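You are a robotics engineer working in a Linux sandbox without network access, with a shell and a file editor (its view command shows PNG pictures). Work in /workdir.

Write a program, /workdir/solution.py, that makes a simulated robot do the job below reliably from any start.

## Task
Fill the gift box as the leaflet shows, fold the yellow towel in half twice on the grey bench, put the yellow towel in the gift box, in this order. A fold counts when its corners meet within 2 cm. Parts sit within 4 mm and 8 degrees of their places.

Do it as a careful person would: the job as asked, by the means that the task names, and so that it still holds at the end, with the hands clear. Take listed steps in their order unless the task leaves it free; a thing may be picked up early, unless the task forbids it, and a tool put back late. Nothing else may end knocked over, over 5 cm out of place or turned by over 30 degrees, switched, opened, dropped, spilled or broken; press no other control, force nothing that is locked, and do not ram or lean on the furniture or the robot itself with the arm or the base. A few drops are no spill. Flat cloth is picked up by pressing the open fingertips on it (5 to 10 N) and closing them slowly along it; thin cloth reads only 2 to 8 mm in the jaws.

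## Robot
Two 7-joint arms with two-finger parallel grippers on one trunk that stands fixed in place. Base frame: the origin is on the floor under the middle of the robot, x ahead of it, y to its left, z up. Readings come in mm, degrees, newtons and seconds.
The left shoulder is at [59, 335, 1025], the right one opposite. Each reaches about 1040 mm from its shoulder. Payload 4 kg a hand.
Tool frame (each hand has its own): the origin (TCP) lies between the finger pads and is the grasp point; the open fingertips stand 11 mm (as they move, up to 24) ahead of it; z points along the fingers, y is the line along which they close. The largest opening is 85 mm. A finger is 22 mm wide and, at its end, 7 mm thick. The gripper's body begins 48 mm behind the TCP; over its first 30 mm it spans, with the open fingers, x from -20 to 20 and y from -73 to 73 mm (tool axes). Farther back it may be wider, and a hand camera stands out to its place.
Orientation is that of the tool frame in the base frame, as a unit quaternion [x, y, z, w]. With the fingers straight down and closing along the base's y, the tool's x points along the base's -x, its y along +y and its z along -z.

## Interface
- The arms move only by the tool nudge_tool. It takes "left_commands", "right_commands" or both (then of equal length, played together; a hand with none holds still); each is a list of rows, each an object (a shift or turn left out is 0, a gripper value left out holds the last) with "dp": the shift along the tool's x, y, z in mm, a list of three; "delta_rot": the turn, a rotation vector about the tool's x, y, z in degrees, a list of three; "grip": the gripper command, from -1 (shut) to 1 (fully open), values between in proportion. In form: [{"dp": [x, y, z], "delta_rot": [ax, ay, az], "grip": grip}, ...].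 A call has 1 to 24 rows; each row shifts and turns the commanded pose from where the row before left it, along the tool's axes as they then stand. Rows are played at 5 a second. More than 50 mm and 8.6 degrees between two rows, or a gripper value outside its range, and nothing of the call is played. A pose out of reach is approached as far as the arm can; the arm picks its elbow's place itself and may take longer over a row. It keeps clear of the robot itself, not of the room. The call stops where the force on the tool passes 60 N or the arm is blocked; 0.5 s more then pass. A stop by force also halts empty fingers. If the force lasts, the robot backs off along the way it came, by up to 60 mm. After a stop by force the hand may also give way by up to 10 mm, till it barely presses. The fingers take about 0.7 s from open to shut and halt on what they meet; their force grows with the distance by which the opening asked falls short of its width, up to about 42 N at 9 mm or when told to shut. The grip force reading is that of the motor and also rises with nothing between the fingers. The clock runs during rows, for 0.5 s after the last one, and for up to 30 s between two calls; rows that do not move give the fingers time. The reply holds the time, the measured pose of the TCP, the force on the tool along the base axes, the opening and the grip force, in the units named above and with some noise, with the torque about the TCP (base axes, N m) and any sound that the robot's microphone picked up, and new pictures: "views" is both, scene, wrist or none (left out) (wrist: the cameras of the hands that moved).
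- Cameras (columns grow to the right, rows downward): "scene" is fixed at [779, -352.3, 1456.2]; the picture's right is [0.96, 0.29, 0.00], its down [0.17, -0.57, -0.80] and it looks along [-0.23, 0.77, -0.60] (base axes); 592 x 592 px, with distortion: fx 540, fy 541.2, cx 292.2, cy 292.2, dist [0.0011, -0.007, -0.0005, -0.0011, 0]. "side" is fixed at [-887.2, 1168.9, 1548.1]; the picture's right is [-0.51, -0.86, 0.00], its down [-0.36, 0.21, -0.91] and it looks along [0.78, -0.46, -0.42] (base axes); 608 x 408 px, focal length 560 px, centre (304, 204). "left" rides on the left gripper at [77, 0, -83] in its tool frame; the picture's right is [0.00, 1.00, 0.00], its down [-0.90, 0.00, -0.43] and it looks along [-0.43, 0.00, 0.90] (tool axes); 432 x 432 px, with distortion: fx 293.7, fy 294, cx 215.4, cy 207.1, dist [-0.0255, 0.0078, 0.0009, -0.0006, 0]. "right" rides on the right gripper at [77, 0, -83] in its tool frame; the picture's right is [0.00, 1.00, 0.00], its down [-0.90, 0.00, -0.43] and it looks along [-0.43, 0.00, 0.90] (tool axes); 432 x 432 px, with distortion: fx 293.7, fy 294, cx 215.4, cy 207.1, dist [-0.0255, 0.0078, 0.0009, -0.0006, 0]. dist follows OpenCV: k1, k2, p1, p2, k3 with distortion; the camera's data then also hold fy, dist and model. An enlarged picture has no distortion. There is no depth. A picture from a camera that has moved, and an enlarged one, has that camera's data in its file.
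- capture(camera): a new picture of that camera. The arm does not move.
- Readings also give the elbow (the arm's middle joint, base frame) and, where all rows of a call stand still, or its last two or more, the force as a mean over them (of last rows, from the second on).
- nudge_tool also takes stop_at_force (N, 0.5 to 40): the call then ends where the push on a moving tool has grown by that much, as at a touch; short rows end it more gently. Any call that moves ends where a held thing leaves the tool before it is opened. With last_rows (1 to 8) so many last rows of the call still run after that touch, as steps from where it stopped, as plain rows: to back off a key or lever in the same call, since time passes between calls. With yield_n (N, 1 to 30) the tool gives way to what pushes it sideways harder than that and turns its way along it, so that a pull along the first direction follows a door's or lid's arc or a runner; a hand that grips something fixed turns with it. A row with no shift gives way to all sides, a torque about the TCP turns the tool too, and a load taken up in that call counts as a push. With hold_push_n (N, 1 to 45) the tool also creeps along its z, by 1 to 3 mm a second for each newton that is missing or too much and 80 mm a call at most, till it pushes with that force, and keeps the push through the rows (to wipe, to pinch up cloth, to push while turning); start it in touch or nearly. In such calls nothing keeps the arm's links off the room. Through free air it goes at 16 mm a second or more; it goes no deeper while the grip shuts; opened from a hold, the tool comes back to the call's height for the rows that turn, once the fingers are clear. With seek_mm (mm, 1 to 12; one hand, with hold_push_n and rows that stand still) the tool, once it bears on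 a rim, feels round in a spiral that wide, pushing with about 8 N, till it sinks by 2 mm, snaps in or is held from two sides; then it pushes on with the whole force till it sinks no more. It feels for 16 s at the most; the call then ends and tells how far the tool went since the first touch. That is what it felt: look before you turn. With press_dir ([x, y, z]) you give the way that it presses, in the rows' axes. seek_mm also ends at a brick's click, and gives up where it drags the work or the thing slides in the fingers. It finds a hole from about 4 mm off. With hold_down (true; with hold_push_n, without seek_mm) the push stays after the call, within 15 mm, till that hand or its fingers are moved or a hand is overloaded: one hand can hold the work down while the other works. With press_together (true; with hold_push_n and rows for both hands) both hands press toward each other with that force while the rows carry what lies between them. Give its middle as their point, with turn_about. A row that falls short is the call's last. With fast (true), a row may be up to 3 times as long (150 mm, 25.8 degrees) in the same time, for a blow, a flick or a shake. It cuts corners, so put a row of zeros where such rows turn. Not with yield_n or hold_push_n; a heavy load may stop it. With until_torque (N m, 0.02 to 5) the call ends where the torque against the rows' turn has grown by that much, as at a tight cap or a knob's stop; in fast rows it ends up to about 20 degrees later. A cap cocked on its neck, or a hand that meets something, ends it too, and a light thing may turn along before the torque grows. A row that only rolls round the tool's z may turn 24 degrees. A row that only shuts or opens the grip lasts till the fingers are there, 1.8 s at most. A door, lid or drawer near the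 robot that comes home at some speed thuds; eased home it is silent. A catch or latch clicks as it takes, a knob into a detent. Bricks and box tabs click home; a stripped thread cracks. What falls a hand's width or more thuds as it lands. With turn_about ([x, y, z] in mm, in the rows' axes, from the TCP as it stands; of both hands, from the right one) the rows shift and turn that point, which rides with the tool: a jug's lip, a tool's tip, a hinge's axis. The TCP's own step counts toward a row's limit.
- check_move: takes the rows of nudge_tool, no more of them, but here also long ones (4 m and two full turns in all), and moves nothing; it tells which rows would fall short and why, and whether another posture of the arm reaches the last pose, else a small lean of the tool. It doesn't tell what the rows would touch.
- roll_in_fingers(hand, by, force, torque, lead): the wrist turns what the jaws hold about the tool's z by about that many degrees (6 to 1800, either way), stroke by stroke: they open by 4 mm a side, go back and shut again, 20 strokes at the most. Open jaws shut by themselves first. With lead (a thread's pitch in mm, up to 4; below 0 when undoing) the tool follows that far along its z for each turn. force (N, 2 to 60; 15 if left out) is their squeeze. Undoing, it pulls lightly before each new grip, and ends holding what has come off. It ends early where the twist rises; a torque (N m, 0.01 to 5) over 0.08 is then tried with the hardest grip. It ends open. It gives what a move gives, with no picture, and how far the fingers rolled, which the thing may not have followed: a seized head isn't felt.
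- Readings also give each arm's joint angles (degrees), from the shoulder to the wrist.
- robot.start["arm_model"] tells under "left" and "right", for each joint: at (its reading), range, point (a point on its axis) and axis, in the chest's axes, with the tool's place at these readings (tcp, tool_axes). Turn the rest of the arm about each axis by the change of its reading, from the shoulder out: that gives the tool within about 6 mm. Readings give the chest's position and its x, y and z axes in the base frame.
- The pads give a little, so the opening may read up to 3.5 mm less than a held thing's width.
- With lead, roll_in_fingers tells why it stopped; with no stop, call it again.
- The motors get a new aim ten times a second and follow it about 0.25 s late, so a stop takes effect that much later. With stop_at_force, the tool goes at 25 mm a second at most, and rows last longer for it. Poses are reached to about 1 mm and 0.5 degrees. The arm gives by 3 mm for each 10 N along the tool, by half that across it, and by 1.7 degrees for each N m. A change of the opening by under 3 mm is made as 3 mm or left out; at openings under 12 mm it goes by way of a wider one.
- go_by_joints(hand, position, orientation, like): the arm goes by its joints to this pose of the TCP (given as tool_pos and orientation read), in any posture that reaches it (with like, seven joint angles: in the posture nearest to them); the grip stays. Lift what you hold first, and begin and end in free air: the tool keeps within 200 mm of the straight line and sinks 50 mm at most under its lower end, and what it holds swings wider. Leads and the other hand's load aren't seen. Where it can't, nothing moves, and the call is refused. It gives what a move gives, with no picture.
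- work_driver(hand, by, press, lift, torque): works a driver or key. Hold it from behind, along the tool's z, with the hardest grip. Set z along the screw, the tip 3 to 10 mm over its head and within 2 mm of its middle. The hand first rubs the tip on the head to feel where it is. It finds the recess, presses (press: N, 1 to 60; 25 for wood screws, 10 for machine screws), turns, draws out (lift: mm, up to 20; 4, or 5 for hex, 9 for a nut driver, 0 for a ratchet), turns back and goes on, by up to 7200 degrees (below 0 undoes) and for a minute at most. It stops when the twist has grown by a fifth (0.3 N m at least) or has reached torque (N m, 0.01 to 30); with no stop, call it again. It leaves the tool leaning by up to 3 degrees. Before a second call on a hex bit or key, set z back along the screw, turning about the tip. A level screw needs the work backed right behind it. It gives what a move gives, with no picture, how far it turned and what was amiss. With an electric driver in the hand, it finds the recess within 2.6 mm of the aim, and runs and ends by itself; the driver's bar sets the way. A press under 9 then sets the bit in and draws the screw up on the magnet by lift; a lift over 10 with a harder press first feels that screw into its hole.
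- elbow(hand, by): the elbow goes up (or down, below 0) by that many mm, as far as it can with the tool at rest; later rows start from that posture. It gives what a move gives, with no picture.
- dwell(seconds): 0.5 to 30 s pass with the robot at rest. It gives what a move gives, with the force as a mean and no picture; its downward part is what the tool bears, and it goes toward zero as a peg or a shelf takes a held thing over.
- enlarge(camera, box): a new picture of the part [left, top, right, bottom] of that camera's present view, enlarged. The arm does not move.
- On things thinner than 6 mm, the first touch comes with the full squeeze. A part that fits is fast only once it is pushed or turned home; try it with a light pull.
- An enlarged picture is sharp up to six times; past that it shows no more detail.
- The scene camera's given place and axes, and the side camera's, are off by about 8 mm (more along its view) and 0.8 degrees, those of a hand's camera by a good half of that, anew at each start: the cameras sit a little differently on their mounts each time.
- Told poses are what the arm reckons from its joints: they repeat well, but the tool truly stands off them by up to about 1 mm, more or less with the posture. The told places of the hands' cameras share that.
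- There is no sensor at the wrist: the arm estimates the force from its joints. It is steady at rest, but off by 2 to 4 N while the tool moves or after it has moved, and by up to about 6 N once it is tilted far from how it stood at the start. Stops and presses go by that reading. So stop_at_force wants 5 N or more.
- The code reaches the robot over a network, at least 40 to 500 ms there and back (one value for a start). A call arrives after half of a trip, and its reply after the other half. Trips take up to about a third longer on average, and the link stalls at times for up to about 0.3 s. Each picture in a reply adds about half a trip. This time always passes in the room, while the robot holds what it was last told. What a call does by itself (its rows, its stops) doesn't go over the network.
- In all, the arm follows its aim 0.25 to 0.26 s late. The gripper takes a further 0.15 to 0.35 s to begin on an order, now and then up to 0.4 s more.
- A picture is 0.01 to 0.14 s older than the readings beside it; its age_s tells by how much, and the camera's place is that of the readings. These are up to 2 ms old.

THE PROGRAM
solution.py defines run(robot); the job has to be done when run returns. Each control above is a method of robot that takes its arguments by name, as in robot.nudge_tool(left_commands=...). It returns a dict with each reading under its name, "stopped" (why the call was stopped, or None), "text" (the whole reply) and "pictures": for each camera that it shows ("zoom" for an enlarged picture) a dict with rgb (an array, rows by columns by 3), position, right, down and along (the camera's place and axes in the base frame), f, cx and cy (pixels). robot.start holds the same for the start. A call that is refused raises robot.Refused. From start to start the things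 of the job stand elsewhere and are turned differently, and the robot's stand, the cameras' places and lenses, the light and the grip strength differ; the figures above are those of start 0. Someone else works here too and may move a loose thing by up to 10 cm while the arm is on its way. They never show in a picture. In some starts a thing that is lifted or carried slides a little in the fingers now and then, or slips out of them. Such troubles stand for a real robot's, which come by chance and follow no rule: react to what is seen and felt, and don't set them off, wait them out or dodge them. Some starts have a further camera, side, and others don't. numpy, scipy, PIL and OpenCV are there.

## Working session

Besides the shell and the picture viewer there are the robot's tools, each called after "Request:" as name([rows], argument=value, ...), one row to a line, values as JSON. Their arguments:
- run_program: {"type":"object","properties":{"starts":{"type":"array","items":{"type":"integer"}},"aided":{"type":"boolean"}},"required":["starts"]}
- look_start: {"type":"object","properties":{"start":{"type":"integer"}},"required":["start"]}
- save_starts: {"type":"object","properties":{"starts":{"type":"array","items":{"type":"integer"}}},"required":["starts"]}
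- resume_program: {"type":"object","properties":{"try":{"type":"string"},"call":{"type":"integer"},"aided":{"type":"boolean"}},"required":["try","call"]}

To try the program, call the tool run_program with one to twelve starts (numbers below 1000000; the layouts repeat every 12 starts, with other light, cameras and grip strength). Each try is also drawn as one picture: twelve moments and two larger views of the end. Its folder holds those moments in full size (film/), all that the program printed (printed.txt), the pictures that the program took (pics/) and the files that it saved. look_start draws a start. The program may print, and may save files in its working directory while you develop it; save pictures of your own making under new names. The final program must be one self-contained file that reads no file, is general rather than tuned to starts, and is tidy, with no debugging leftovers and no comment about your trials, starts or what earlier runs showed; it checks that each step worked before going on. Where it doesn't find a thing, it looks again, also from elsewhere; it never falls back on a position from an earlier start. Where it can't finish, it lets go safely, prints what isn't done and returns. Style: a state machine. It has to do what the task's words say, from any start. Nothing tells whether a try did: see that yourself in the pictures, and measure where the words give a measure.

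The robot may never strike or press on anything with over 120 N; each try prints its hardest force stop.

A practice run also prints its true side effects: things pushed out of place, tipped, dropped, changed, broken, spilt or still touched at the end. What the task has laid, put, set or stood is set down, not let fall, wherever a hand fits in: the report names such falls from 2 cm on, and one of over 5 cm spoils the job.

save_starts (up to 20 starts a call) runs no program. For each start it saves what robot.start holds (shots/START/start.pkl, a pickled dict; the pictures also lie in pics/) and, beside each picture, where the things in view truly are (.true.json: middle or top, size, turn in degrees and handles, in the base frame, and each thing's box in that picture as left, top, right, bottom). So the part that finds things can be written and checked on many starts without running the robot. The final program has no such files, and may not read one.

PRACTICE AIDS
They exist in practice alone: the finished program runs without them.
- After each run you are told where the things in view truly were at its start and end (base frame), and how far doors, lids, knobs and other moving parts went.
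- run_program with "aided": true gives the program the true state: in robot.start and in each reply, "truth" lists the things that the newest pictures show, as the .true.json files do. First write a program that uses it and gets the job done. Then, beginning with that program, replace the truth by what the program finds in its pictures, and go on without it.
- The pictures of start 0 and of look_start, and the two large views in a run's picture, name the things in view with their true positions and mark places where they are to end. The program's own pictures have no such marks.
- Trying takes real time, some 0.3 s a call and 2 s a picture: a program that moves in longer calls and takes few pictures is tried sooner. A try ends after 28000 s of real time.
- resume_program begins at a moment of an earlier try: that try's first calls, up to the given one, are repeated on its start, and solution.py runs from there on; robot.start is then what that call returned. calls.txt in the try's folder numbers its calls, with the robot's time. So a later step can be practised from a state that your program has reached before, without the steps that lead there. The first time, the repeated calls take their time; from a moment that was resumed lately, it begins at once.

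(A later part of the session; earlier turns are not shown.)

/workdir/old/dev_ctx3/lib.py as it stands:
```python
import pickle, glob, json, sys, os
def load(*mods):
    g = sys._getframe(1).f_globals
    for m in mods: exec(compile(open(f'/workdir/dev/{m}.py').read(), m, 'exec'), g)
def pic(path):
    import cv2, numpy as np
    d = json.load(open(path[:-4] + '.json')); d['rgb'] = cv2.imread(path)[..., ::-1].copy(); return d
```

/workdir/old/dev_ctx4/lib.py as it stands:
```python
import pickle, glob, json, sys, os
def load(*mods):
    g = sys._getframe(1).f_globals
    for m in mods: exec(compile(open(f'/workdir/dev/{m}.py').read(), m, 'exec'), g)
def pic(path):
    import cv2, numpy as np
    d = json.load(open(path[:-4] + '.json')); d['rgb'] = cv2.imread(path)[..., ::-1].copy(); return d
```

```bash
cd /workdir/dev; cat m_job.py
```

```text
# ---------------------------------------------------------------- the job

MOST_STEPS, MOST_SETBACKS, MOST_IN_A_ROW = 260, 36, 9


class Job:
    """The state machine. Each state does one step, checks it, and returns the next state."""

    def __init__(self, robot):
        self.rig = Rig(robot, BENCH)
        self.packing, self.cloth = Packing(self.rig), None
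        self.plan = self.ring = self.hem = self.laid = None
        self.rounds = self.retaken = self.spreads = self.folds = 0
        self.towel_in = False

    def run(self):
        state, setbacks, in_a_row = self.prepare, [], 0
        for _ in range(MOST_STEPS):
            note('STATE', state.__name__)  #D
            try:
                state, in_a_row = state(), 0
            except Exception as trouble:
                note('TROUBLE', state.__name__, trouble if isinstance(trouble, Trouble) else traceback.format_exc())  #D
                print(f"Setback in {state.__name__}: {trouble}.")
                setbacks.append(trouble)
                state, in_a_row = self.recovery(state, trouble), in_a_row + 1
            if state is None or len(setbacks) > MOST_SETBACKS or in_a_row > MOST_IN_A_ROW:
                break
        if state:
            self.let_go()
            print(f"Stopped. Not done: {'; '.join(self.undone()) or 'the last check'}. Last setback: {(setbacks or ['none'])[-1]}.")
        else:
            print("Done: the parts are in their places, and the towel lies folded twice in the box.")

    def undone(self):
        left = [f"the {part.title} is not in its place" for part in PARTS if part not in self.packing.seated]
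        return left + ["the towel is not folded twice"] * (self.folds < 2) + ["the towel is not in the box"] * (not self.towel_in)

    def recovery(self, state, trouble):
        """The state that follows a setback in this one."""
        if state in (self.prepare, self.prepare_right):
            return self.prepare
        if self.packing.holds():
            return {self.put_in: self.aim_again, self.put_down: self.lower_here}.get(state, self.put_down)
        if self.cloth:
            return self.part_arms if isinstance(trouble, Blocked) else self.free_hands
        return self.look_again

    def let_go(self):
        """Sets down what the hands hold, and lifts them clear."""
        for step in (self.put_down, self.lower_here):
                if self.packing.holds():
                    step()
            self.cloth.set_down() if self.cloth else self.packing.back_off()

    # Filling the box

    def prepare(self):
        self.rig.travel(self.rig.right, RIGHT_PARKED)
        self.packing.find_box()
        self.packing.box = self.packing.calibrate(self.rig.left)
        return self.prepare_right

    def prepare_right(self):
        self.packing.see_board()
        self.packing.calibrate(self.rig.right)
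        self.rig.travel(self.rig.right, RIGHT_PARKED)
        return self.choose

    def look_again(self):
        self.packing.back_off()
        self.packing.take_stock()
        return self.choose

    def choose(self):
        packing = self.packing
        part = packing.next_part()
        if part is None:
            return self.check_parts
        if part not in packing.loose:
            packing.take_stock()
            return self.choose
        self.plan = packing.plan(part)
        return self.take

    def take(self):
        part, move, into_pocket = self.plan
        try:
            self.packing.take(part, move)
        except Trouble:
            self.packing.shun(part, move.grasp)
            raise
        return self.put_in if into_pocket else self.set_aside

    def put_in(self):
        self.packing.insert(self.plan[1].put, 0.6)
        return self.choose

    def aim_again(self):
        """Finds the box anew with the part in the hand, and tries its pocket once more."""
        packing = self.packing
        packing.shun(packing.part, self.plan[1].grasp)
        packing.back_off()
        packing.find_box()
        reach = packing.way_to(alike(packing.part, packing.box * seat(packing.part)))
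        if reach is None:
            return self.put_down
        packing.insert(reach, 0.28)
        return self.choose

    def set_aside(self):
        self.packing.set_aside(self.plan[1].put)
        return self.choose

    def put_down(self):
        self.packing.back_off()
        self.packing.put_down()
        return self.choose

    def lower_here(self):
        self.packing.lower_here()
        return self.choose

    def check_parts(self):
        self.packing.check_box()
        if self.packing.next_part():
            return self.choose
        return None if self.towel_in else self.find_lane

    # Opening the towel out

    def find_lane(self):
        packing = self.packing
        packing.take_stock()
        packing.heap = []
        self.cloth = Cloth(self.rig, packing.box, packing.board, packing.obstacles())
        return self.look_at_towel

    def part_arms(self):
        self.cloth.part_arms()
        return self.free_hands

    def free_hands(self):
        """Sets the towel down after a setback. Folds that the hands did not disturb are kept."""
        if self.cloth.busy():
            self.folds = 0
        self.cloth.set_down()
        return (self.look_at_towel, self.check_once, self.check_twice)[self.folds]

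    def look_at_towel(self):
        self.folds = 0
        self.cloth.stand_by()
        self.ring = self.cloth.survey()
        self.hem = near_hem(self.ring)
        note('NEAR', self.hem and np.array(self.hem), cs(self.rig))  #D
        if self.hem is None:
            return self.take_corners
        return self.fold_once if max(end[1] for end in self.hem) < 44 and min(end[1] for end in self.hem) > 5 else self.slide_forward

    def take_ends(self):
        """The left hand lifts the towel by a tip, and the right one takes the end that hangs lowest."""
        cloth = self.cloth
        self.rounds, self.spreads, self.folds = self.rounds + 1, 0, 0
        pinch = cloth.best_tip(self.ring) if self.rounds % 5 and len(cloth.missed) < 3 else None
        cloth.pinch({cloth.left: pinch or cloth.pinch_top(self.ring)})
        cloth.pinch({cloth.right: cloth.wipe_end(short=pinch is None)})
        return self.spread

    def take_corners(self):
        """Takes a towel that is nearly open by two corners at once, where they lie free; not twice in a row."""
        pinches = self.cloth.front_corners(self.ring) if self.spreads and self.retaken < self.rounds else None
        if pinches is None:
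            return self.take_ends
        self.retaken, self.spreads = self.rounds, 1
        self.cloth.pinch(pinches)
        return self.spread

    def spread(self):
        """Stretches the towel; lays it flat if it hangs by a short hem, else the left hand goes on to the next corner."""
        cloth = self.cloth
        width = cloth.stretch()
        if width < SHORT + 5 and self.spreads:
            cloth.lay_flat(width)
            return self.look_at_towel
        cloth.lay_wide(width)
        self.spreads += 1
        pinch = cloth.next_corner() if self.spreads < 3 else None
        if pinch is None:
            cloth.lay_aside()
            return self.look_at_towel
        cloth.pinch({cloth.left: pinch})
        return self.spread

    def slide_forward(self):
        self.cloth.slide_forward(*self.hem)
        return self.look_at_towel

    # Folding it and putting it in

    def fold_once(self):
        half = self.cloth.take_hem(*self.hem)
        hem = self.cloth.lay_half(half) or self.cloth.lay_half(half)
        if hem is None:
            raise Trouble("the towel's lower half does not lie flat")
        self.cloth.fold_down(half, hem)
        return self.check_once

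    def check_once(self):
        self.cloth.stand_by()
        self.ring = self.cloth.survey(z=7.0)
        sheet = Oblong(self.ring)
        if not sheet.measures(ONCE_FOLDED, [6.0, 4.0]):
            return self.take_ends
        self.folds = 1
        return self.fold_twice

    def fold_twice(self):
        self.cloth.fold_again(self.ring)
        self.folds = 2
        self.ring = self.ring - 70 * ALONG
        return self.check_twice

    def check_twice(self):
        self.rig.travel(self.rig.right, RIGHT_PARKED)
        self.ring = self.cloth.see_stack(self.ring[:, 0].mean())
        stack = Oblong(self.ring)
        overhangs = stack.frame.p[1] < 0
        if not (stack.measures(TWICE_FOLDED + [2, 6], [6.0, 10.0]) if overhangs else stack.measures(TWICE_FOLDED, [3.8, 6.0])):
            self.folds = 0
            return self.check_once
        return self.put_towel_in if self.cloth.is_at_edge(stack) else self.slide_to_edge

    def slide_to_edge(self):
        self.cloth.slide_to_edge(Oblong(self.ring))
        self.ring = self.ring + (self.cloth.edge.p[0] - self.ring[:, 0].mean()) * ALONG
        return self.check_twice

    def put_towel_in(self):
        self.packing.find_box()
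        self.laid, way = self.cloth.take_stack(Oblong(self.ring), self.packing.box * BAY)
        self.folds = 0
        self.cloth.lay_in(self.laid, way)
        return self.check_towel

    def check_towel(self):
        view = self.packing.find_box()
        self.ring = outline(view, 18.0)
        inside = (np.abs((self.packing.box * BAY).local(self.ring)[:, :2]) < BAY_SIZE / 2 + 10).all()
        stack = Oblong(self.laid.local(self.ring))
        note('INSIDE', inside, np.abs((self.packing.box * BAY).local(self.ring)[:, :2]).max(axis=0))  #D
        self.towel_in = stack.measures(TWICE_FOLDED, [6.0, 7.5], 12.5) and inside
        if not self.towel_in:
            return self.take_out
        self.folds, self.cloth = 2, None
        return self.check_parts

    def take_out(self):
        self.cloth.pinch({self.rig.left: self.cloth.pinch_top(self.ring)})
        return self.free_hands


def run(robot):
    Job(robot).run()
```

```bash
cd /workdir/dev; cat m_cloth.py | head -520
```

```text
# ---------------------------------------------------------------- handling the towel

ALONG, AWAY = heading(0), heading(90)
# In the second fold the inner layers come out longer than the outer ones. To share that excess between the
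# corners, the first fold is laid this far to the left, and the second one stops this far short.
HEM_SHIFT, EDGE_SHORT = 11.0, 9.0
ONCE_FOLDED, TWICE_FOLDED = np.array([284.0, 209.0]), np.array([146.0, 211.0])
# The folded towel is gripped this far from its corners, with its hem standing out this far over the bench's edge.
HOLD, OVERHANG = 58.0, 32.0
# The fingertips' way with it as (y, z, pitch): up from the bench's edge, and down along the bay.
# The flatter the fingers point as it lands, the less its layers slide on each other.
LIFTING = ((3, 18, 28), (15, 48, 45), (53, 98, 65), (113, 153, 80), (163, 218, 88), (163, 300, 88))
LAYING = ((92, 300, 88), (98, 215, 62), (98, 180, 60), (72, 148, 60), (5, 95, 60), (-45, 56, 58), (-75, 30, 55))


def fingertip(R):
    """The lowest edge of the shut fingertips, in the tool's frame."""
    return np.array([np.clip(-63 * R[2, 0], -11, 11), 0.0, 24.0])


def touching(arm, touch, R, about=None, span=708.0):
    """The pose with the fingertips at `touch`, leaned from R about the axis no more than the arm's reach demands."""
    about = np.cross(level(touch - arm.kin.shoulder), UP) if about is None else about
    for lean in sorted(range(-85, 86), key=abs):
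        leaned = turn(about, lean) @ R
        pose = Pose(touch - leaned @ fingertip(leaned), leaned)
        if leaned[2, 2] < 0 and 258 < arm.kin.span(pose) < span:
            return pose
    raise Trouble(f"the {arm.name} hand cannot reach the towel")


def flat_tool(pitch, yaw, side):
    """Fingers that close on the faces of level cloth: pointing along y but for the yaw, then pitched down."""
    return turn(ALONG, -pitch) @ frame(heading(90 + yaw), heading(90 + yaw + 90 * side))


def upward(pose):
    """The way along the closing line from the lower finger to the upper one."""
    return pose.R[:, 1] * np.sign(pose.R[2, 1])


class Pinch:
    """Where and how a hand takes up cloth: the pose at the touch, the opening, and its drift per mm of closing."""

    def __init__(self, pose, opening, drift=np.zeros(3), clear=20.0):
        self.pose, self.opening, self.drift, self.clear = pose, opening, drift, clear

    @classmethod
    def at_corner(cls, arm, tip, camera_side, lean=0.0):
        R = tool_down(camera_side, lean)
        pose = touching(arm, at_height(tip.p + 16 * tip.inward, 0), R, R[:, 1], 712)
        return cls(pose, 48.0, R[:, 1] * np.clip(1.41 * R[:, 1] @ tip.inward, -1, 1) * 0.42, 22.0 if tip.flaw < 1 else 45.0)

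    @classmethod
    def across(cls, arm, edge, inward, R, about, bite=38.0, drift=0.0, clear=20.0):
        """One finger comes down beside the edge, the other one `bite` inside it."""
        pose = touching(arm, at_height(edge + inward * (bite - 12) / 2, 0), R, about, 718)
        return cls(pose, bite + 12, inward * drift, clear)


class Cloth:
    """Both hands' work on the towel, in the free lane between the board and the box."""

    def __init__(self, rig, box, board, obstacles):
        self.rig, self.left, self.right, self.board, self.obstacles = rig, rig.left, rig.right, board, obstacles
        rim = resample(box.apply(Solid(BOX).corners()[:4]), 5.0)
        board_edge, box_edge = board.apply(Board.pieces[0][0].corners())[:, 0].max(), rim[rim[:, 1] < 270, 0].min(initial=320)
        self.bounds = board_edge, box_edge
        self.lane = Pose([min(max(box_edge - 200, board_edge + 150, -10), box_edge - 165), 0.0, 0.0])
        self.edge = Pose([min(box_edge - 97, 150), -OVERHANG, 0.0])
        self.missed, self.facing = [], None
        note('LANE', self.lane.p[0], np.array(self.bounds))  #D

    def spot(self, x, y, z):
        return self.lane.apply([x, y, z])

    def grasp(self, arm):
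        return arm.pose.apply(fingertip(arm.pose.R))

    def apart(self):
        return norm(self.grasp(self.left) - self.grasp(self.right))

    def holding(self, *arms):
        if any(arm.width < 1.3 for arm in arms):
            raise Trouble("the towel slipped from the fingers")

    def stand_by(self):
        """The right hand waits before the bench with the front of the lane in its camera's view."""
        pose = Pose(self.spot(175, -60, 170), tool_down(135, 38))
        if self.right.misses(pose):
            self.rig.travel(self.right, pose, opening=50.0)

    def see(self, arm, z=4.0):
        """The towel's outline at this height, as this hand's camera sees it."""
        return outline(self.rig.look(arm.name), z, self.board)

    def survey(self, x=0.0, z=4.0):
        self.rig.travel(self.left, Pose(self.spot(x, 95, 325), tool_down(90, 18)), opening=85.0)
        return self.see(self.left, z)

    def make_room(self):
        self.rig.travel(self.left, Pose(self.spot(-280, 130, 280), tool_down(90, 10)))

    def part_arms(self):
        """Takes the empty hands out of each other's way."""
        self.lift_empty_hands()
        for arm, step in 2 * [(self.left, self.make_room), (self.right, lambda: self.rig.travel(self.right, RIGHT_PARKED))]:
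            if arm not in self.busy():
                with contextlib.suppress(Trouble):
                    step()

    def has_room(self, pinch, other):
        """Whether the pinch keeps clear of the things on the bench, and of the other hand at this pose."""
        return (clearance(pinch.pose.shifted(4 * UP).apply(hand_points(pinch.opening)), self.obstacles, 2.0) > 1
                and all(hands_gap(pinch.pose.shifted(z * UP), other) > 26 for z in (0, 40, 80)))

    def pinch(self, pinches, push=7.0):
        """Presses the open fingertips on the cloth and closes them slowly along it."""
        rig = self.rig
        for arm, pinch in pinches.items():
            rig.travel(arm, pinch.pose.shifted((pinch.clear + 55) * UP), [pinch.pose], opening=pinch.opening)
        rig.go({arm: [pinch.pose.shifted(pinch.clear * UP)] for arm, pinch in pinches.items()})
        rows = {}
        for arm, pinch in pinches.items():
            rig.move({arm: [pinch.pose.backed(finger_reach(pinch.opening) - 24).shifted(-3 * UP)]}, speed=25, stop_at_force=5)
            openings = [*np.linspace(pinch.opening, 12, 7), 0.0]
            rows[f"{arm.name}_commands"] = [
                {"grip": grip_command(b), "dp": (pinch.pose.R.T @ pinch.drift * (a - max(b, 6)) + [0, 0, 0.01]).tolist()}
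                for a, b in zip(openings, openings[1:])] + [{}] * 3
        if rig.call("nudge_tool", **rows, hold_push_n=push)["stopped"]:
            rig.grip(list(pinches), 0.0, 0.0, 0.0, hold_push_n=push)
        for arm in pinches:
            arm.opening = 0.0
            note('PINCH', arm.name, 'w', arm.width, self.grasp(arm).round(), 'lean', angle_between(arm.pose.R[:, 2], -UP), near_corner(rig, self.grasp(arm)), hands_gap(self.left.pose, self.right.pose))  #D
        empty = [self.grasp(arm) for arm in pinches if arm.width < 1.3]
        self.missed = self.missed + empty if empty else []
        if empty:
            self.let_go(*pinches)
            raise Trouble("the fingers did not get hold of the towel")

    def let_go(self, *arms):
        self.rig.grip(arms, 50.0)
        self.rig.move({arm: [arm.pose.backed(45).shifted(15 * UP), arm.pose.backed(70).shifted(60 * UP)] for arm in arms})

    def two_hands(self, frame, left_x, right_x, way, speed=180.0, facing=(90.0, 90.0)):
        """Both hands carry the towel through (y, z, left lean, right lean), their cameras turned inward by `facing`."""
        ahead, axis = azimuth(frame.R[:, 1]), frame.R[:, 0]
        left = [touching(self.left, frame.apply([left_x, y, z]), tool_down(ahead - facing[0], lean, ahead), axis) for y, z, lean, _ in way]
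        right = [touching(self.right, frame.apply([right_x, y, z]), tool_down(ahead + facing[1], lean, ahead), axis, 712) for y, z, _, lean in way]
        self.rig.go({self.left: left, self.right: right}, speed=speed)
        self.holding(self.left, self.right)

    def busy(self):
        """The hands that hold the towel."""
        return [arm for arm in (self.left, self.right) if arm.opening == 0 and arm.width > 1.3]

    def lift_empty_hands(self):
        for arm in (self.left, self.right):
            if arm not in self.busy() and arm.pose.p[2] < 75:
                self.let_go(arm)

    def set_down(self):
        """Lowers whatever the hands hold into the lane and lets go."""
        held, ways = self.busy(), {}
        self.lift_empty_hands()
        if len(held) == 1:
            self.part_arms()
        for arm in held:
            x = 0 if len(held) == 1 else 90 if arm is self.right else -90
            tip = self.grasp(arm)
            high = max(tip[2], 60) if self.bounds[0] < tip[0] < self.bounds[1] else 420
            ways[arm] = [arm.pose.shifted((high - tip[2]) * UP),
                         *(touching(arm, self.spot(x, y, z), tool_down(90)) for y, z in ((100, high), (190, 45)))]
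        if held:
            self.rig.move(ways, speed=150.0)
            self.let_go(*held)

    # Opening out

    def free_tips(self, ring):
        return [t for t in tips(ring) if -10 < t.p[1] < 350 and t.angle < 150
                and clearance(at_height(t.p + 16 * t.inward, 4)[None], self.obstacles) > 1]

    def tell(self, found):  #D
        held = self.grasp(self.right)  #D
        note('TIPS', ' '.join(f'({t.p[0]:.0f},{t.p[1]:.0f} f{t.flaw:.1f} d{norm(t.p - held):.0f} {near_corner(self.rig, t.p)})' for t in found))  #D

    def pinch_left(self, tip, low=20.0, high=160.0, lean=0.0):
        return Pinch.at_corner(self.left, tip, np.clip(wrap(azimuth(tip.inward) - 90) + 90, low, high), lean)

    def pinch_right(self, tip):
        outward = azimuth(tip.p - self.right.kin.shoulder)
        return Pinch.at_corner(self.right, tip, outward + np.clip(wrap(azimuth(tip.inward) - outward), -2, 18))

    def pinch_top(self, ring):
        R = tool_down(90)
        return Pinch(touching(self.left, at_height(ring.mean(axis=0), 0), R, R[:, 1]), 42.0, clear=55.0)

    def best_tip(self, ring):
        """The pinch for the tip of the heap that looks most like a corner; None if the hand gets at none."""
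        found = sorted(self.free_tips(ring), key=lambda t: t.flaw + 6 * sum(norm(level(t.p - p)) < 40 for p in self.missed))
        self.tell(found)  #D
        return next((pinch for pinch in map(self.pinch_left, found) if self.has_room(pinch, self.right.pose)), None)

    def one_hand(self, way, speed=200.0):
        """The left hand carries the towel along the lane through (y, z)."""
        self.rig.go({self.left: [touching(self.left, self.spot(-15, y, z), tool_down(60, 8, 90)) for y, z in way]}, speed=speed)
        self.holding(self.left)

    def wipe_end(self, short):
        """The left hand draws the hanging towel over the bench's edge, so that its lowest corner trails; returns the pinch for it."""
        self.rig.go({self.left: [self.left.pose.shifted(130 * UP)]})
        if abs(self.left.joints[2]) > 20:
            self.rig.call("elbow", hand="left", by=100)
        self.one_hand([(130, 400), (60, 520)], 240.0)
        self.one_hand([(-70, 520), (-70, 170), (150, 130) if short else (200, 170)], 200.0)
        stages, sidesteps = [(200, 170), (255, 200), (335, 200), (350, 270)][0 if short else 1:], [-85.0]
        while True:
            ring, found = self.see(self.right), None
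            if ring[:, 1].min() > 12 or not stages:
                found = [t for t in self.free_tips(ring) if t.p[1] < min(ring[:, 1].min() + 30, 185)]
                self.tell(found)  #D
                for pinch in map(self.pinch_right, sorted(found, key=lambda t: t.p[1] + 5 * min(t.flaw, 4))):
                    if self.has_room(pinch, self.left.pose):
                        return pinch
            if found and sidesteps:
                self.rig.go({self.left: [self.left.pose.shifted(sidesteps.pop() * ALONG)]}, speed=160.0)
            elif stages and found != []:
                self.one_hand([stages.pop(0)], 160.0)
            else:
                raise Trouble("no end of the towel lies free")

    def swing_round(self):
        """The left hand carries its end high round the right one, so that a flap that lies across the towel falls free."""
        tip, rise = self.grasp(self.right), math.sqrt(max(self.apart(), 190.0) ** 2 - 140.0 ** 2)
        steps = [(tip + z * UP, 140 * heading(bearing) + rise * UP) for z, bearing in ((45, 100), (90, 138), (125, 176))]
        self.rig.go({self.left: [touching(self.left, low + offset, tool_down(60, 8, 90)) for low, offset in steps],
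                     self.right: [touching(self.right, low, self.right.pose.R, span=712.0) for low, _ in steps]}, speed=200.0)

    def stretch(self):
        """Lifts the towel in both hands and draws them apart until it pulls; returns how far apart they are."""
        # A corner that is turned too far from the way it was taken rolls its edge under.
        self.facing = (-25.0 if angle_between(level(self.left.pose.R[:, 0]), heading(160)) < 35 else 40.0), 40.0
        note('FACING', azimuth(self.left.pose.R[:, 0]), azimuth(self.right.pose.R[:, 0]), self.facing, self.apart())  #D
        if self.left.pose.p[2] > 120:
            self.swing_round()
        else:
            self.rig.go({self.left: [self.left.pose.shifted(60 * UP - 35 * ALONG * (self.apart() < 230))],
                         self.right: [self.right.pose.shifted(60 * UP * (self.right.pose.p[2] < 150))]})
        width = max(self.apart(), 190.0)
        self.two_hands(self.lane, 140 - width, 140, [(110, 300, 0, 40), (60, 440, 5, 38)], 180.0, self.facing)
        away = self.left.pose.shifted(min(0, width - 455) * ALONG)
        for _ in range(3):
            taut = self.rig.move({self.left: [away]}, speed=24.0, stop_at_force=5)
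            note('TAUT', width, self.apart(), taut and taut[:7], self.left.width, self.right.width, cs(self.rig))  #D
            if taut:
                self.rig.move({self.left: [self.left.pose.shifted(8 * ALONG)]})
            if self.apart() > 222:
                break
        self.holding(self.left, self.right)
        return self.apart()

    def lay_wide(self, width):
        """Wipes the stretched towel over the bench's edge, lays its hanging corners in front and frees the left hand."""
        depth, slack = np.interp(width, [300, 455], [330, 215]), np.interp(width, [300, 455], [0, 35])
        self.two_hands(self.lane, 160 - width, 160 - slack, [(-65, 400, 0, 25), (-65, depth - 70, 0, 15),
                                                             (170, depth - 80, 0, 40), (235, depth - 145, 0, 45)], 170.0, self.facing)
        self.rig.go({self.left: [touching(self.left, self.spot(max(180 - width, -170), 265, 55), tool_down(60))],
                     self.right: [touching(self.right, self.spot(160, 235, depth - 145), tool_down(95, 45, 90), ALONG, 712)]}, speed=150.0)
        self.let_go(self.left)

    def next_corner(self):
        """Brings the left hand near the corner that shares a short hem with the one in the right hand; returns its pinch, or None."""
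        held = self.grasp(self.right)
        found = [t for t in self.free_tips(self.survey(-40)) if t.p[1] < held[1] - 50]
        self.tell(found)  #D
        found = [t for t in found if 110 < norm(t.p - held) < SHORT + 5 and t.p[0] < held[0] - 20 and t.flaw < 2.5]
        for tip in sorted(found, key=lambda t: t.flaw + (norm(t.p - held) < 170)):
            for side, lean in ((140, -15), (140, -28), (170, -28), (175, -40)):
                pinch = self.pinch_left(tip, side, side + 10, lean)
                if self.has_room(pinch, self.right.pose):
                    self.rig.travel(self.left, pinch.pose.shifted(170 * UP - 70 * ALONG), [pinch.pose], opening=pinch.opening)
                    return pinch
        return None

    def front_corners(self, ring):
        """A pinch for each hand, if two corners lie free in front, well apart; else None."""
        a, b = near_end(ring)
        if a and max(a.flaw, b.flaw) < 1 and b.p[0] - a.p[0] > 190 and 0 < b.p[1] < 140 and a.p[1] > 0:
            left, right = self.pinch_left(a), self.pinch_right(b)
            if self.has_room(left, right.pose) and self.has_room(right, left.pose):
                return {self.left: left, self.right: right}
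        return None

    def lay_aside(self):
        self.rig.go({self.right: [touching(self.right, self.spot(120, 230, 45), tool_down(120))]})
        self.let_go(self.right)

    def lay_flat(self, width):
        """Wipes the towel, held by a short hem, over the bench's edge and lays it down with the other hem in front."""
        half = width / 2
        self.two_hands(self.lane, -half, half, [(-60, 440, 15, 35), (-60, 290, 10, 25), (90, 255, 15, 35), (235, 215, 20, 55),
                                                (270, 155, 20, 62), (230, 135, 15, 55), (185, 85, 5, 45), (170, 35, 0, 42)], 150.0, self.facing)
        self.let_go(self.left, self.right)

    def slide(self, hem, goal, inside, **pressing):
        """The left hand's fingertips press lightly on the towel, this far inside its hem, and take the hem to the goal."""
        arm = self.left
        pose = touching(arm, hem.apply([0, inside, 0]), hem.R @ tool_down(90))
        self.rig.travel(arm, pose.shifted(85 * UP), [pose], opening=70.0)
        self.rig.go({arm: [pose.shifted(38 * UP)]})
        self.rig.move({arm: [pose.shifted(-10 * UP)]}, speed=25.0, stop_at_force=5)
        self.rig.move({arm: [goal * hem.inverse() * arm.pose]}, speed=70.0, **pressing)
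        self.rig.move({arm: [arm.pose.shifted(70 * UP)]})

    def slide_forward(self, a, b):
        """Draws the flat towel's hem, from a to b, to the front of the lane."""
        self.slide(Pose(level(a + b) / 2, turn(UP, azimuth(b - a))), Pose(self.spot(0, 26, 0)), 35.0, hold_push_n=4)

    # Folding

    def take_hem(self, a, b):
        """Takes the near hem by its ends a and b."""
        along = unit(level(b - a))
        inward = np.cross(UP, along)
        ahead = azimuth(inward)
        self.pinch({self.left: Pinch.across(self.left, a + 14 * along, inward, tool_down(ahead - 90, 2, ahead), inward),
                    self.right: Pinch.across(self.right, b - 14 * along, inward, tool_down(ahead + 90, 2, ahead), along)})
        note('TOOK', a, b, cs(self.rig))  #D
        half = self.apart() / 2
        self.two_hands(self.lane, -half, half, [(50, 50, 0, 10), (50, 200, 0, 30)], 200.0)
        return half

    def lay_half(self, half):
        """Wipes the hanging towel over the bench's edge and lays its lower half flat; returns the frame of its hem, or None."""
        self.two_hands(self.lane, -half, half, [(50, 330, 10, 35), (10, 400, 15, 35)], 200.0)
        self.two_hands(self.lane, -half, half, [(-60, 400, 15, 25), (-60, 270, 10, 15), (90, 235, 10, 35), (255, 228, 5, 60)], 150.0)
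        self.two_hands(self.lane, -half, half, [(272, 180, -15, 62)], 100.0)
        hem = self.lower_hem(Pose(self.spot(0, 40, 0)), 50.0)
        return hem if hem and abs(azimuth(hem.R[:, 0])) < 7 and hem.p[1] > 12 else None

    def corner_near(self, arm, spot, leeway):
        found = [t for t in tips(self.see(arm)) if norm(level(t.p - spot)) < leeway and t.flaw < 3]
        note('CORNER', arm.name, [(t.p[:2].round(1).tolist(), round(float(t.flaw), 1), t.runs, near_corner(self.rig, t.p)) for t in found])  #D
        return min(found, key=lambda t: t.flaw, default=None)

    def lower_hem(self, expected, leeway, both=False):
        """The frame at the middle of the hem that lies on the bench, from its corners as the hands' cameras see them."""
        ends = expected.apply([[-SHORT / 2, 0, 0], [SHORT / 2, 0, 0]])
        left = self.corner_near(self.left, ends[0], leeway)
        right = both and self.corner_near(self.right, ends[1], leeway)
        if right:
            ends = np.array([left.p if left else ends[0], right.p])
            return Pose(level(ends.mean(axis=0)), turn(UP, azimuth(ends[1] - ends[0])))
        if left:
            along = expected.R[:, 0] if both else left.squareness()
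            return Pose(level(left.p + along * SHORT / 2), turn(UP, azimuth(along)))
        return None

    def release_frame(self, half, hem):
        """The frame in which to let go of the upper hem, so that it falls on the lower one.

        It falls farther from a deep grip; such a grip reads thicker, and has left the lower hem farther back."""
        lows = np.clip(hem.apply([[-SHORT / 2, 0, 0], [SHORT / 2, 0, 0]])[:, 1], 25, 65)
        left, right = 0.3 * (lows - 47) + 7.7 * (np.clip([self.left.width, self.right.width], 3.1, 4.0) - 3.8) - [4.5, 3.5]
        return hem * Pose([-HEM_SHIFT, (left + right) / 2, 0], turn(UP, azimuth([2 * half, right - left, 0])))

    def fold_down(self, half, hem):
        """Lays the hem in the hands on the one on the bench, which it looks at again on the way."""
        legs = [(190, 180, -15, 55), (160, 170, -10, 45), (122, 146, 0, 35)], [(75, 87, 0, 25)], [(45, 46, 0, 20)], [(27, 22, 0, 15)]
        k = coin(0.6, 1.0); note('RAISE', k)  #D
        legs = [[(y, {190: 160 + 25 * k, 160: 135 + 43 * k, 122: 108 + 48 * k, 75: 66 + 26 * k, 45: 40 + 8 * k}.get(y, z), a, b) for y, z, a, b in leg] for leg in legs]  #D
        for i, way in enumerate(legs):
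            if i:
                hem = self.lower_hem(hem, 25.0, both=i > 1) or hem
            note('HEM', hem.apply([[-140, 0, 0], [140, 0, 0]])[:, :2], cs(self.rig))  #D
            self.two_hands(self.release_frame(half, hem), -half, half, way, 110.0)
        note('LOW', self.grasp(self.left).round(), self.grasp(self.right).round(), cs(self.rig))  #D
        self.slip_out([self.left, self.right], hem.R @ [0, -20, 12], 50.0)
        note('GAP1', gaps(self.rig, 1))  #D

    def slip_out(self, arms, shift, opening):
        """Opens the fingers while they move off the cloth's edge, and lifts them."""
        self.rig.move({arm: [arm.pose.shifted(shift * [0.4, 0.4, 0.25]), arm.pose.shifted(shift)] for arm in arms}, speed=40.0, opening=opening)
        self.rig.move({arm: [arm.pose.shifted(40 * UP), arm.pose.shifted(40 * UP).backed(55)] for arm in arms})

    def fold_again(self, ring):
        """Takes the right edge of the folded towel in both hands and lays it on the left one."""
        left, right, frame = self.left, self.right, Oblong(ring).frame
        near_left, near_right, far_right = (bounding_corner(ring, frame, ways) for ways in ((-1, -1), (1, -1), (1, 1)))
        goal = near_left + frame.R @ [EDGE_SHORT, -4, 0]
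        way, side = unit(goal - near_right), unit(far_right - near_right)
        middle, inward = (near_right + goal) / 2, np.cross(UP, side)
        edges, shy = {left: far_right - 24 * side, right: near_right + 14 * side}, np.clip(-0.2 * (near_left[0] + 140), 0, 10)

        def axes(tilt, lean):
            return turn(-inward, lean) @ tool_down(azimuth(side), tilt, azimuth(inward))

        def path(arm, turns, span):
            r = (middle - edges[arm]) @ way
            arc = [(45, 25), (80, 70), (r, r - 38), (r + 45, 72), (2 * r - 33, 36)]
            return [touching(arm, edges[arm] + d * way + z * UP, axes(*pair), inward, span) for (d, z), pair in zip(arc, turns)]

        note('EDGES', near_left, near_right, far_right, cs(self.rig))  #D
        self.pinch({left: Pinch.across(left, edges[left], inward, axes(7, 0), inward, drift=0.5),
                    right: Pinch.across(right, edges[right], inward, axes(7, 20), inward, drift=0.5)})
        note('TOOK', cs(self.rig))  #D
        self.rig.go({left: path(left, [(5, 0)] + [(0, 0)] * 4, 708),
                     right: path(right, [(5, 25), (0, 30), (5, 33), (10 + shy, 32), (15 + shy, 30)], 716)}, speed=100.0)
        self.holding(left, right)
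        note('ARC', left.width, right.width, cs(self.rig))  #D
        # A grip that reads thin holds the flap nearer its edge, and has to go farther.
        more = {arm: np.interp(arm.width, [4.2, 5.2], [13, 0]) for arm in (left, right)}
        if any(more.values()):
            self.rig.go({arm: [arm.pose.shifted(mm * way)] for arm, mm in more.items()}, speed=60.0)
        note('LOW', self.grasp(self.left).round(), self.grasp(self.right).round(), cs(self.rig))  #D
        self.slip_out([left, right], 45 * way + 5 * UP, 55.0)
        note('GAP2', gaps(self.rig, 2))  #D

    # Carrying

    def see_stack(self, x):
        """The outline of the twice folded towel, which is expected at x, from right above it."""
        ring = self.survey(x - self.lane.p[0], 14.0)
        return ring if abs(ring[:, 0].mean() - x) < 45 else self.survey(ring[:, 0].mean() - self.lane.p[0], 14.0)

    def is_at_edge(self, stack):
        x, y, _ = stack.frame.apply([HOLD, 0, 0])
        return abs(azimuth(stack.frame.R[:, 0])) < 7 and abs(y + OVERHANG + 6) < 11 and abs(x - HOLD + TWICE_FOLDED[0] / 2 - self.edge.p[0]) < 30

    def slide_to_edge(self, stack):
        """Slides the folded towel until its open end stands out over the bench's edge, where fingers fit round it."""
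        self.slide(stack.frame * Pose([stack.size[0] / 2, 0, 0]), self.edge, 85.0)

    def ways_into(self, bay, x):
        """The hand's ways from the hem at x into the bay, best first: the frame it lays along, and its poses."""
        arm, ways = self.left, []
        for end, yaw, side, square in itertools.product((bay, bay * spun(180)), range(-20, 31, 10), (-1, 1), (2, 0)):
            places = [(Pose([x, 0, 0]), ALONG, step) for step in LIFTING]
            about = unit(np.cross(level(end.p - arm.kin.shoulder), UP)) + square * end.R[:, 0]
            places += [(end * Pose([HOLD - TWICE_FOLDED[0] / 2, 0, 0]), about, step) for step in LAYING]
            wished = [place.R @ flat_tool(pitch, yaw, side) for place, _, (_, _, pitch) in places]
            with contextlib.suppress(Trouble):
                poses = [touching(arm, place.apply([0, y, z]), R, about, 714) for (place, about, (y, z, _)), R in zip(places, wished)]
                run = arm.kin.follow(densely([poses[0].shifted([0, -45, -20]), *poses]), arm.joints)
                if run:
                    lean = max(turn_between(pose.R, R) for pose, R in zip(poses, wished))
                    ways.append((run[0] + 6 * lean + abs(yaw) - 30 * square, end, poses))
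        return [way[1:] for way in sorted(ways, key=lambda way: way[0])]

    def take_stack(self, stack, bay):
        """Grips all layers of the overhanging hem by their faces; returns the frame to lay along and the way there."""
        arm, rig = self.left, self.rig
        for end, (grip, *way) in self.ways_into(bay, stack.frame.apply([HOLD, 0, 0])[0])[:6]:
            wide = grip.shifted(4 * AWAY - 22 * upward(grip))
            rig.travel(arm, wide.shifted(-55 * AWAY), [wide], opening=85.0)
            if rig.reaches(arm, [wide, grip, *way]):
                rig.go({arm: [wide]}, speed=60.0)
                step = (grip.R.T @ (grip.p - wide.p) / 5).tolist()
                rig.call("nudge_tool", left_commands=[{"dp": step, "grip": grip_command(mm)} for mm in np.linspace(72, 20, 5)] + [{"grip": -1}])
                arm.opening = 0.0
                note('STACK', arm.width, gaps(rig, 2))  #D
                self.holding(arm)
                return end, way
        raise Trouble("the arm finds no way to carry the towel")

    def lay_in(self, end, way):
        """Lets the folded towel hang from the fingers, and lays it along the bay with its closed end first."""
        arm, rig = self.left, self.rig
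        for leg in (way[:len(LIFTING) - 1], way[len(LIFTING) - 1:len(LIFTING)], way[len(LIFTING):]):
            rig.go({arm: leg}, speed=120.0, spin=30.0)
            note('LEG', arm.width, self.grasp(arm).round(), gaps(rig, 2))  #D
            self.holding(arm)
        rig.move({arm: [arm.pose.shifted(d * upward(arm.pose)) for d in (8, 14)]}, speed=40.0, opening=38.0)
        rig.move({arm: [arm.pose.shifted(end.R @ step) for step in ([0, -28, 10], [0, -45, 70])]}, speed=50.0)
        note('GAP3', gaps(rig, 2), end.local(corners(rig)).round() if corners(rig) is not None else '')  #D
```

```bash
cd /workdir/dev; for d in $(ls -d /workdir/runs/052_*); do echo -n "== ${d: -3}"; grep 'STATE\|TAUT\|PINCH\|TROUBLE\|FACING' $d/log.txt | awk '{ if ($3=="STATE") {if ($4=="take_ends") printf " | %s", $1; else if ($4!="spread" && $4!="look_at_towel" && $4!="free_hands" && $4!="take_corners") printf " %s", toupper(substr($4,1,9))} else if ($3=="TAUT") printf " T%d", $5; else if ($3=="FACING") printf " F%s", substr($6,2,3); else if ($3=="PINCH") {c=$0; match(c,/ c[0-9]\[/); printf " %s%s", substr($4,1,1), substr(c,RSTART+2,1)} else printf " !"}' | cut -c1-520; echo; done; cat d_towel.py; cat t_W.py; cat t_A.py
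```

```text
== 132 PREPARE PREPARE_R _CHOOSE | [44 l2 r0 F40. T454 l3 F-25 T233 SLIDE_FOR FOLD_ONCE l2 r1 CHECK_ONC FOLD_TWIC l0 r0 CHECK_TWI SLIDE_TO_ CHECK_TWI PUT_TOWEL CHECK_TOW _CHOOSE TAKE_OUT l0 | [171 l3 ! | [193 l0 r2 F40. T452 | [226 l3 r1 F40. T453

== 133 PREPARE PREPARE_R _CHOOSE | [45 l2 r0 F40. T453 l3 F-25 T212 T212 T211 SLIDE_FOR FOLD_ONCE l2 r1 CHECK_ONC | [123 l3 r1 F40. T336 | [154 l2 r0 F40. T455 | [186 l3 r1 F40. T455 | [219 l0 !

== 134 PREPARE PREPARE_R _CHOOSE | [44 l2 ! | [52 l2 r0 F40. T455 l3 F-25 T235 SLIDE_FOR FOLD_ONCE l2 r1 CHECK_ONC | [128 l3 r0 F40. T343 | [158 l2 r0 F40. T454 l3 F-25 T228 SLIDE_FOR FOLD_ONCE l2 r1 CHECK_ONC FOLD_TWIC l0 r0 CHECK_TWI SLIDE_TO_ CHECK_TWI PUT_TOWEL CHECK_TOW _CHOOSE TAKE_OUT l0

== 135 PREPARE PREPARE_R _CHOOSE | [44 l3 r1 F40. T453 l2 F-25 T232 FOLD_ONCE l3 r0 ! l2 r1 F40. T237 SLIDE_FOR FOLD_ONCE l3 r0 CHECK_ONC FOLD_TWIC l1 r1 CHECK_TWI SLIDE_TO_ CHECK_TWI PUT_TOWEL CHECK_TOW _CHOOSE TAKE_OUT l1 ! ! ! ! ! ! ! ! ! ! ! ! ! ! ! ! ! ! ! ! ! ! ! ! ! ! ! ! ! ! ! ! ! ! ! !

== 136 PREPARE PREPARE_R _CHOOSE | [44 l2 r0 F40. T453 ! | [77 l1 r3 F40. T454 | [110 l0 r1 F40. T377 | [139 l0 r1 F40. T372 | [169 l0 ! | [193 l1 r3 F40. T415 l2 r0 F40. T454

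== 137 PREPARE PREPARE_R _CHOOSE | [44 l2 ! PART_ARMS | [58 l3 r1 F40. T454 l2 F-25 T227 SLIDE_FOR FOLD_ONCE l3 r0 CHECK_ONC FOLD_TWIC l1 r1 CHECK_TWI SLIDE_TO_ CHECK_TWI PUT_TOWEL CHECK_TOW _CHOOSE TAKE_OUT l1 | [183 l2 ! | [201 l3 r2 F40. T454 l1 F-25 T217 T218 T217 | [245 l3 ! | [267 l0 r2 F40. T454

== 138 PREPARE PREPARE_R _CHOOSE | [45 l2 r0 F40. T454 | [79 l3 r1 F40. T455 | [114 l1 r0 F40. T451 | [146 l3 r1 F40. T454 l2 F-25 T201 T201 T201 | [192 l2 r3 F40. T366 | [225 l1 r3 F40. T453

== 139 PREPARE PREPARE_R _CHOOSE | [44 l2 r0 F40. T420 l3 F-25 T218 T219 T218 l2 r1 F40. T238 SLIDE_FOR FOLD_ONCE l3 r0 CHECK_ONC | [139 l2 r0 F40. T337 | [170 l2 r3 F40. T395 | [199 l3 r1 F40. T451 l0 r2 F40. T458 | [255 l3

== 140 PREPARE PREPARE_R _CHOOSE | [45 l1 ! | [53 l0 r2 F40. T449 l1 F-25 T182 T180 T178 | [97 l0 r2 F40. T455 l3 r1 F40. T454 l2 F-25 T229 SLIDE_FOR FOLD_ONCE l3 r0 CHECK_ONC FOLD_TWIC l1 r1 CHECK_TWI SLIDE_TO_ CHECK_TWI PUT_TOWEL CHECK_TOW _CHOOSE TAKE_OUT l1 ! ! ! ! ! ! ! ! ! ! ! ! ! ! ! ! ! ! ! ! ! ! ! ! ! ! ! ! ! ! ! ! ! ! ! !

== 141 PREPARE PREPARE_R _CHOOSE | [44 l3 r1 F40. T411 | [77 l2 r0 F40. T455 l1 F-25 ! | [117 l3 r2 F40. T452 | [147 l2 ! | [155 l3 r1 F40. T270 | [185 l0 r1 F40. T443 | [216 l1

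== 142 PREPARE PREPARE_R _CHOOSE | [44 l3 ! | [63 l2 r0 F40. T450 l3 F-25 T213 T213 T213 SLIDE_FOR FOLD_ONCE l2 r1 CHECK_ONC | [141 l3 r0 F40. T358 | [173 l3 r1 F40. T355 | [205 l2 r0 F40.

== 143 PREPARE PREPARE_R _CHOOSE | [44 l3 r1 F40. T453 l2 F-25 T228 FOLD_ONCE l3 r0 CHECK_ONC FOLD_TWIC l1 r1 CHECK_TWI SLIDE_TO_ CHECK_TWI PUT_TOWEL CHECK_TOW _CHOOSE TAKE_OUT l1 ! ! ! ! ! ! ! ! ! ! ! ! ! ! ! ! ! ! ! ! ! ! ! ! ! ! ! ! ! ! ! ! ! ! ! ! !


def _choose(self):
    if self.towel_in:
        self.towel_in, self.cloth, self.folds = False, self.kept, 0
        return self.take_out
    p = self.packing; view = p.see_board(); p.board = Board().find([view]); p.leaflet = leaflet_obstacle(view)
    self.kept = self.cloth = Cloth(self.rig, p.box, p.board, p.obstacles())
    return self.look_at_towel
Job.choose = Job.check_parts = _choose
REAL_LIMIT = 1800
from lib import *
import re
load('m_geo','m_kin','m_rig','d_exp','m_col','m_out','m_box','m_part','m_hand'); from mont import mont
ims=[]; base=BENCH.inverse()
for run in sys.argv[3:]:
    L=open(f'/workdir/runs/{run}/log.txt').read().split('\n'); V=replay(run); log=pickle.load(open(f'/workdir/runs/{run}/log.pkl','rb'))
    L=[l for l in L if re.search(r'\] (TAUT|TIPS|NEAR |PINCH|TROUBLE)',l)]
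    for i,l in enumerate(L[:-2]):
        if 'TAUT' in l and 'TAUT' not in L[i+1] and float(l.split()[4])>430 and 'TIPS' in L[i+1]:
            p=[x for x in L[:i] if 'PINCH right' in x][-1]; k=int(p[1:].split()[0]); kk=max(j for j in V if j<=k and V[j].camera=='right'); v=V[kk]; im=v.rgb[...,::-1].copy()
            ok='PINCH' in L[i+2]; c=int(re.search(r' c(\d)\[',p)[1]); D={0:3,3:0,1:2,2:1}[c]
            H=np.array(eval(l[l.index('[['):]))
            t=[t for t in log[kk][2]['truth'] if t['name']=='yellow towel'][0]; C=base.apply(t['own_corners'])
            for j,q in enumerate(v.project(C)): cv2.putText(im,'D' if j==D else 'C' if j==c else 'B' if j==(D+2)%4 else 'A',tuple(q.astype(int).tolist()),0,.7,(0,0,255),2); cv2.circle(im,tuple(q.astype(int).tolist()),3,(255,0,0),-1)
            cv2.putText(im,f'{run[-3:]}:{k} {"ok" if ok else "NO"} D{440-H[D,2]} B{440-H[(D+2)%4,2]}',(3,20),0,.7,(0,255,0) if ok else (0,0,255),2); ims.append(im[:340])
mont(ims,'/workdir/v/a.png',int(sys.argv[1]),int(sys.argv[2]))
from lib import *
import re
load('m_geo','m_kin','m_rig','d_exp','m_col','m_out','m_box','m_part','m_hand'); from mont import mont
ims=[]; base=BENCH.inverse(); kind=sys.argv[1]
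for run in sys.argv[4:]:
    L=open(f'/workdir/runs/{run}/log.txt').read().split('\n'); V=replay(run); log=pickle.load(open(f'/workdir/runs/{run}/log.pkl','rb'))
    L=[l for l in L if re.search(r'\] (TAUT|TIPS|NEAR |PINCH|TROUBLE)',l)]
    for i,l in enumerate(L[:-2]):
        if 'TAUT' in l and 'TAUT' not in L[i+1]:
            w=float(l.split()[4]); nx=L[i+1]
            if (kind=='A' and 'TIPS' in nx and w>430) or (kind=='B' and 'NEAR' in nx and w<285):
                k=int(nx[1:].split()[0]); v=V[max(j for j in V if j<=k)]; im=v.rgb[...,::-1].copy()
                ok=('PINCH' in L[i+2]) if kind=='A' else 'None' not in nx
                t=[t for t in log[k][2]['truth'] if t['name']=='yellow towel'][0]; C=base.apply(t['own_corners'])
                for j,p in enumerate(v.project(C)): cv2.putText(im,str(j),tuple(p.astype(int).tolist()),0,.6,(0,0,255),2); cv2.circle(im,tuple(p.astype(int).tolist()),3,(255,0,0),-1)
                cv2.putText(im,f'{run[-3:]}:{k} {"ok" if ok else "NO"} {w:.0f}',(3,20),0,.7,(0,255,0) if ok else (0,0,255),2); ims.append(im[:370])
mont(ims,'/workdir/v/a.png',int(sys.argv[2]),int(sys.argv[3]))
```

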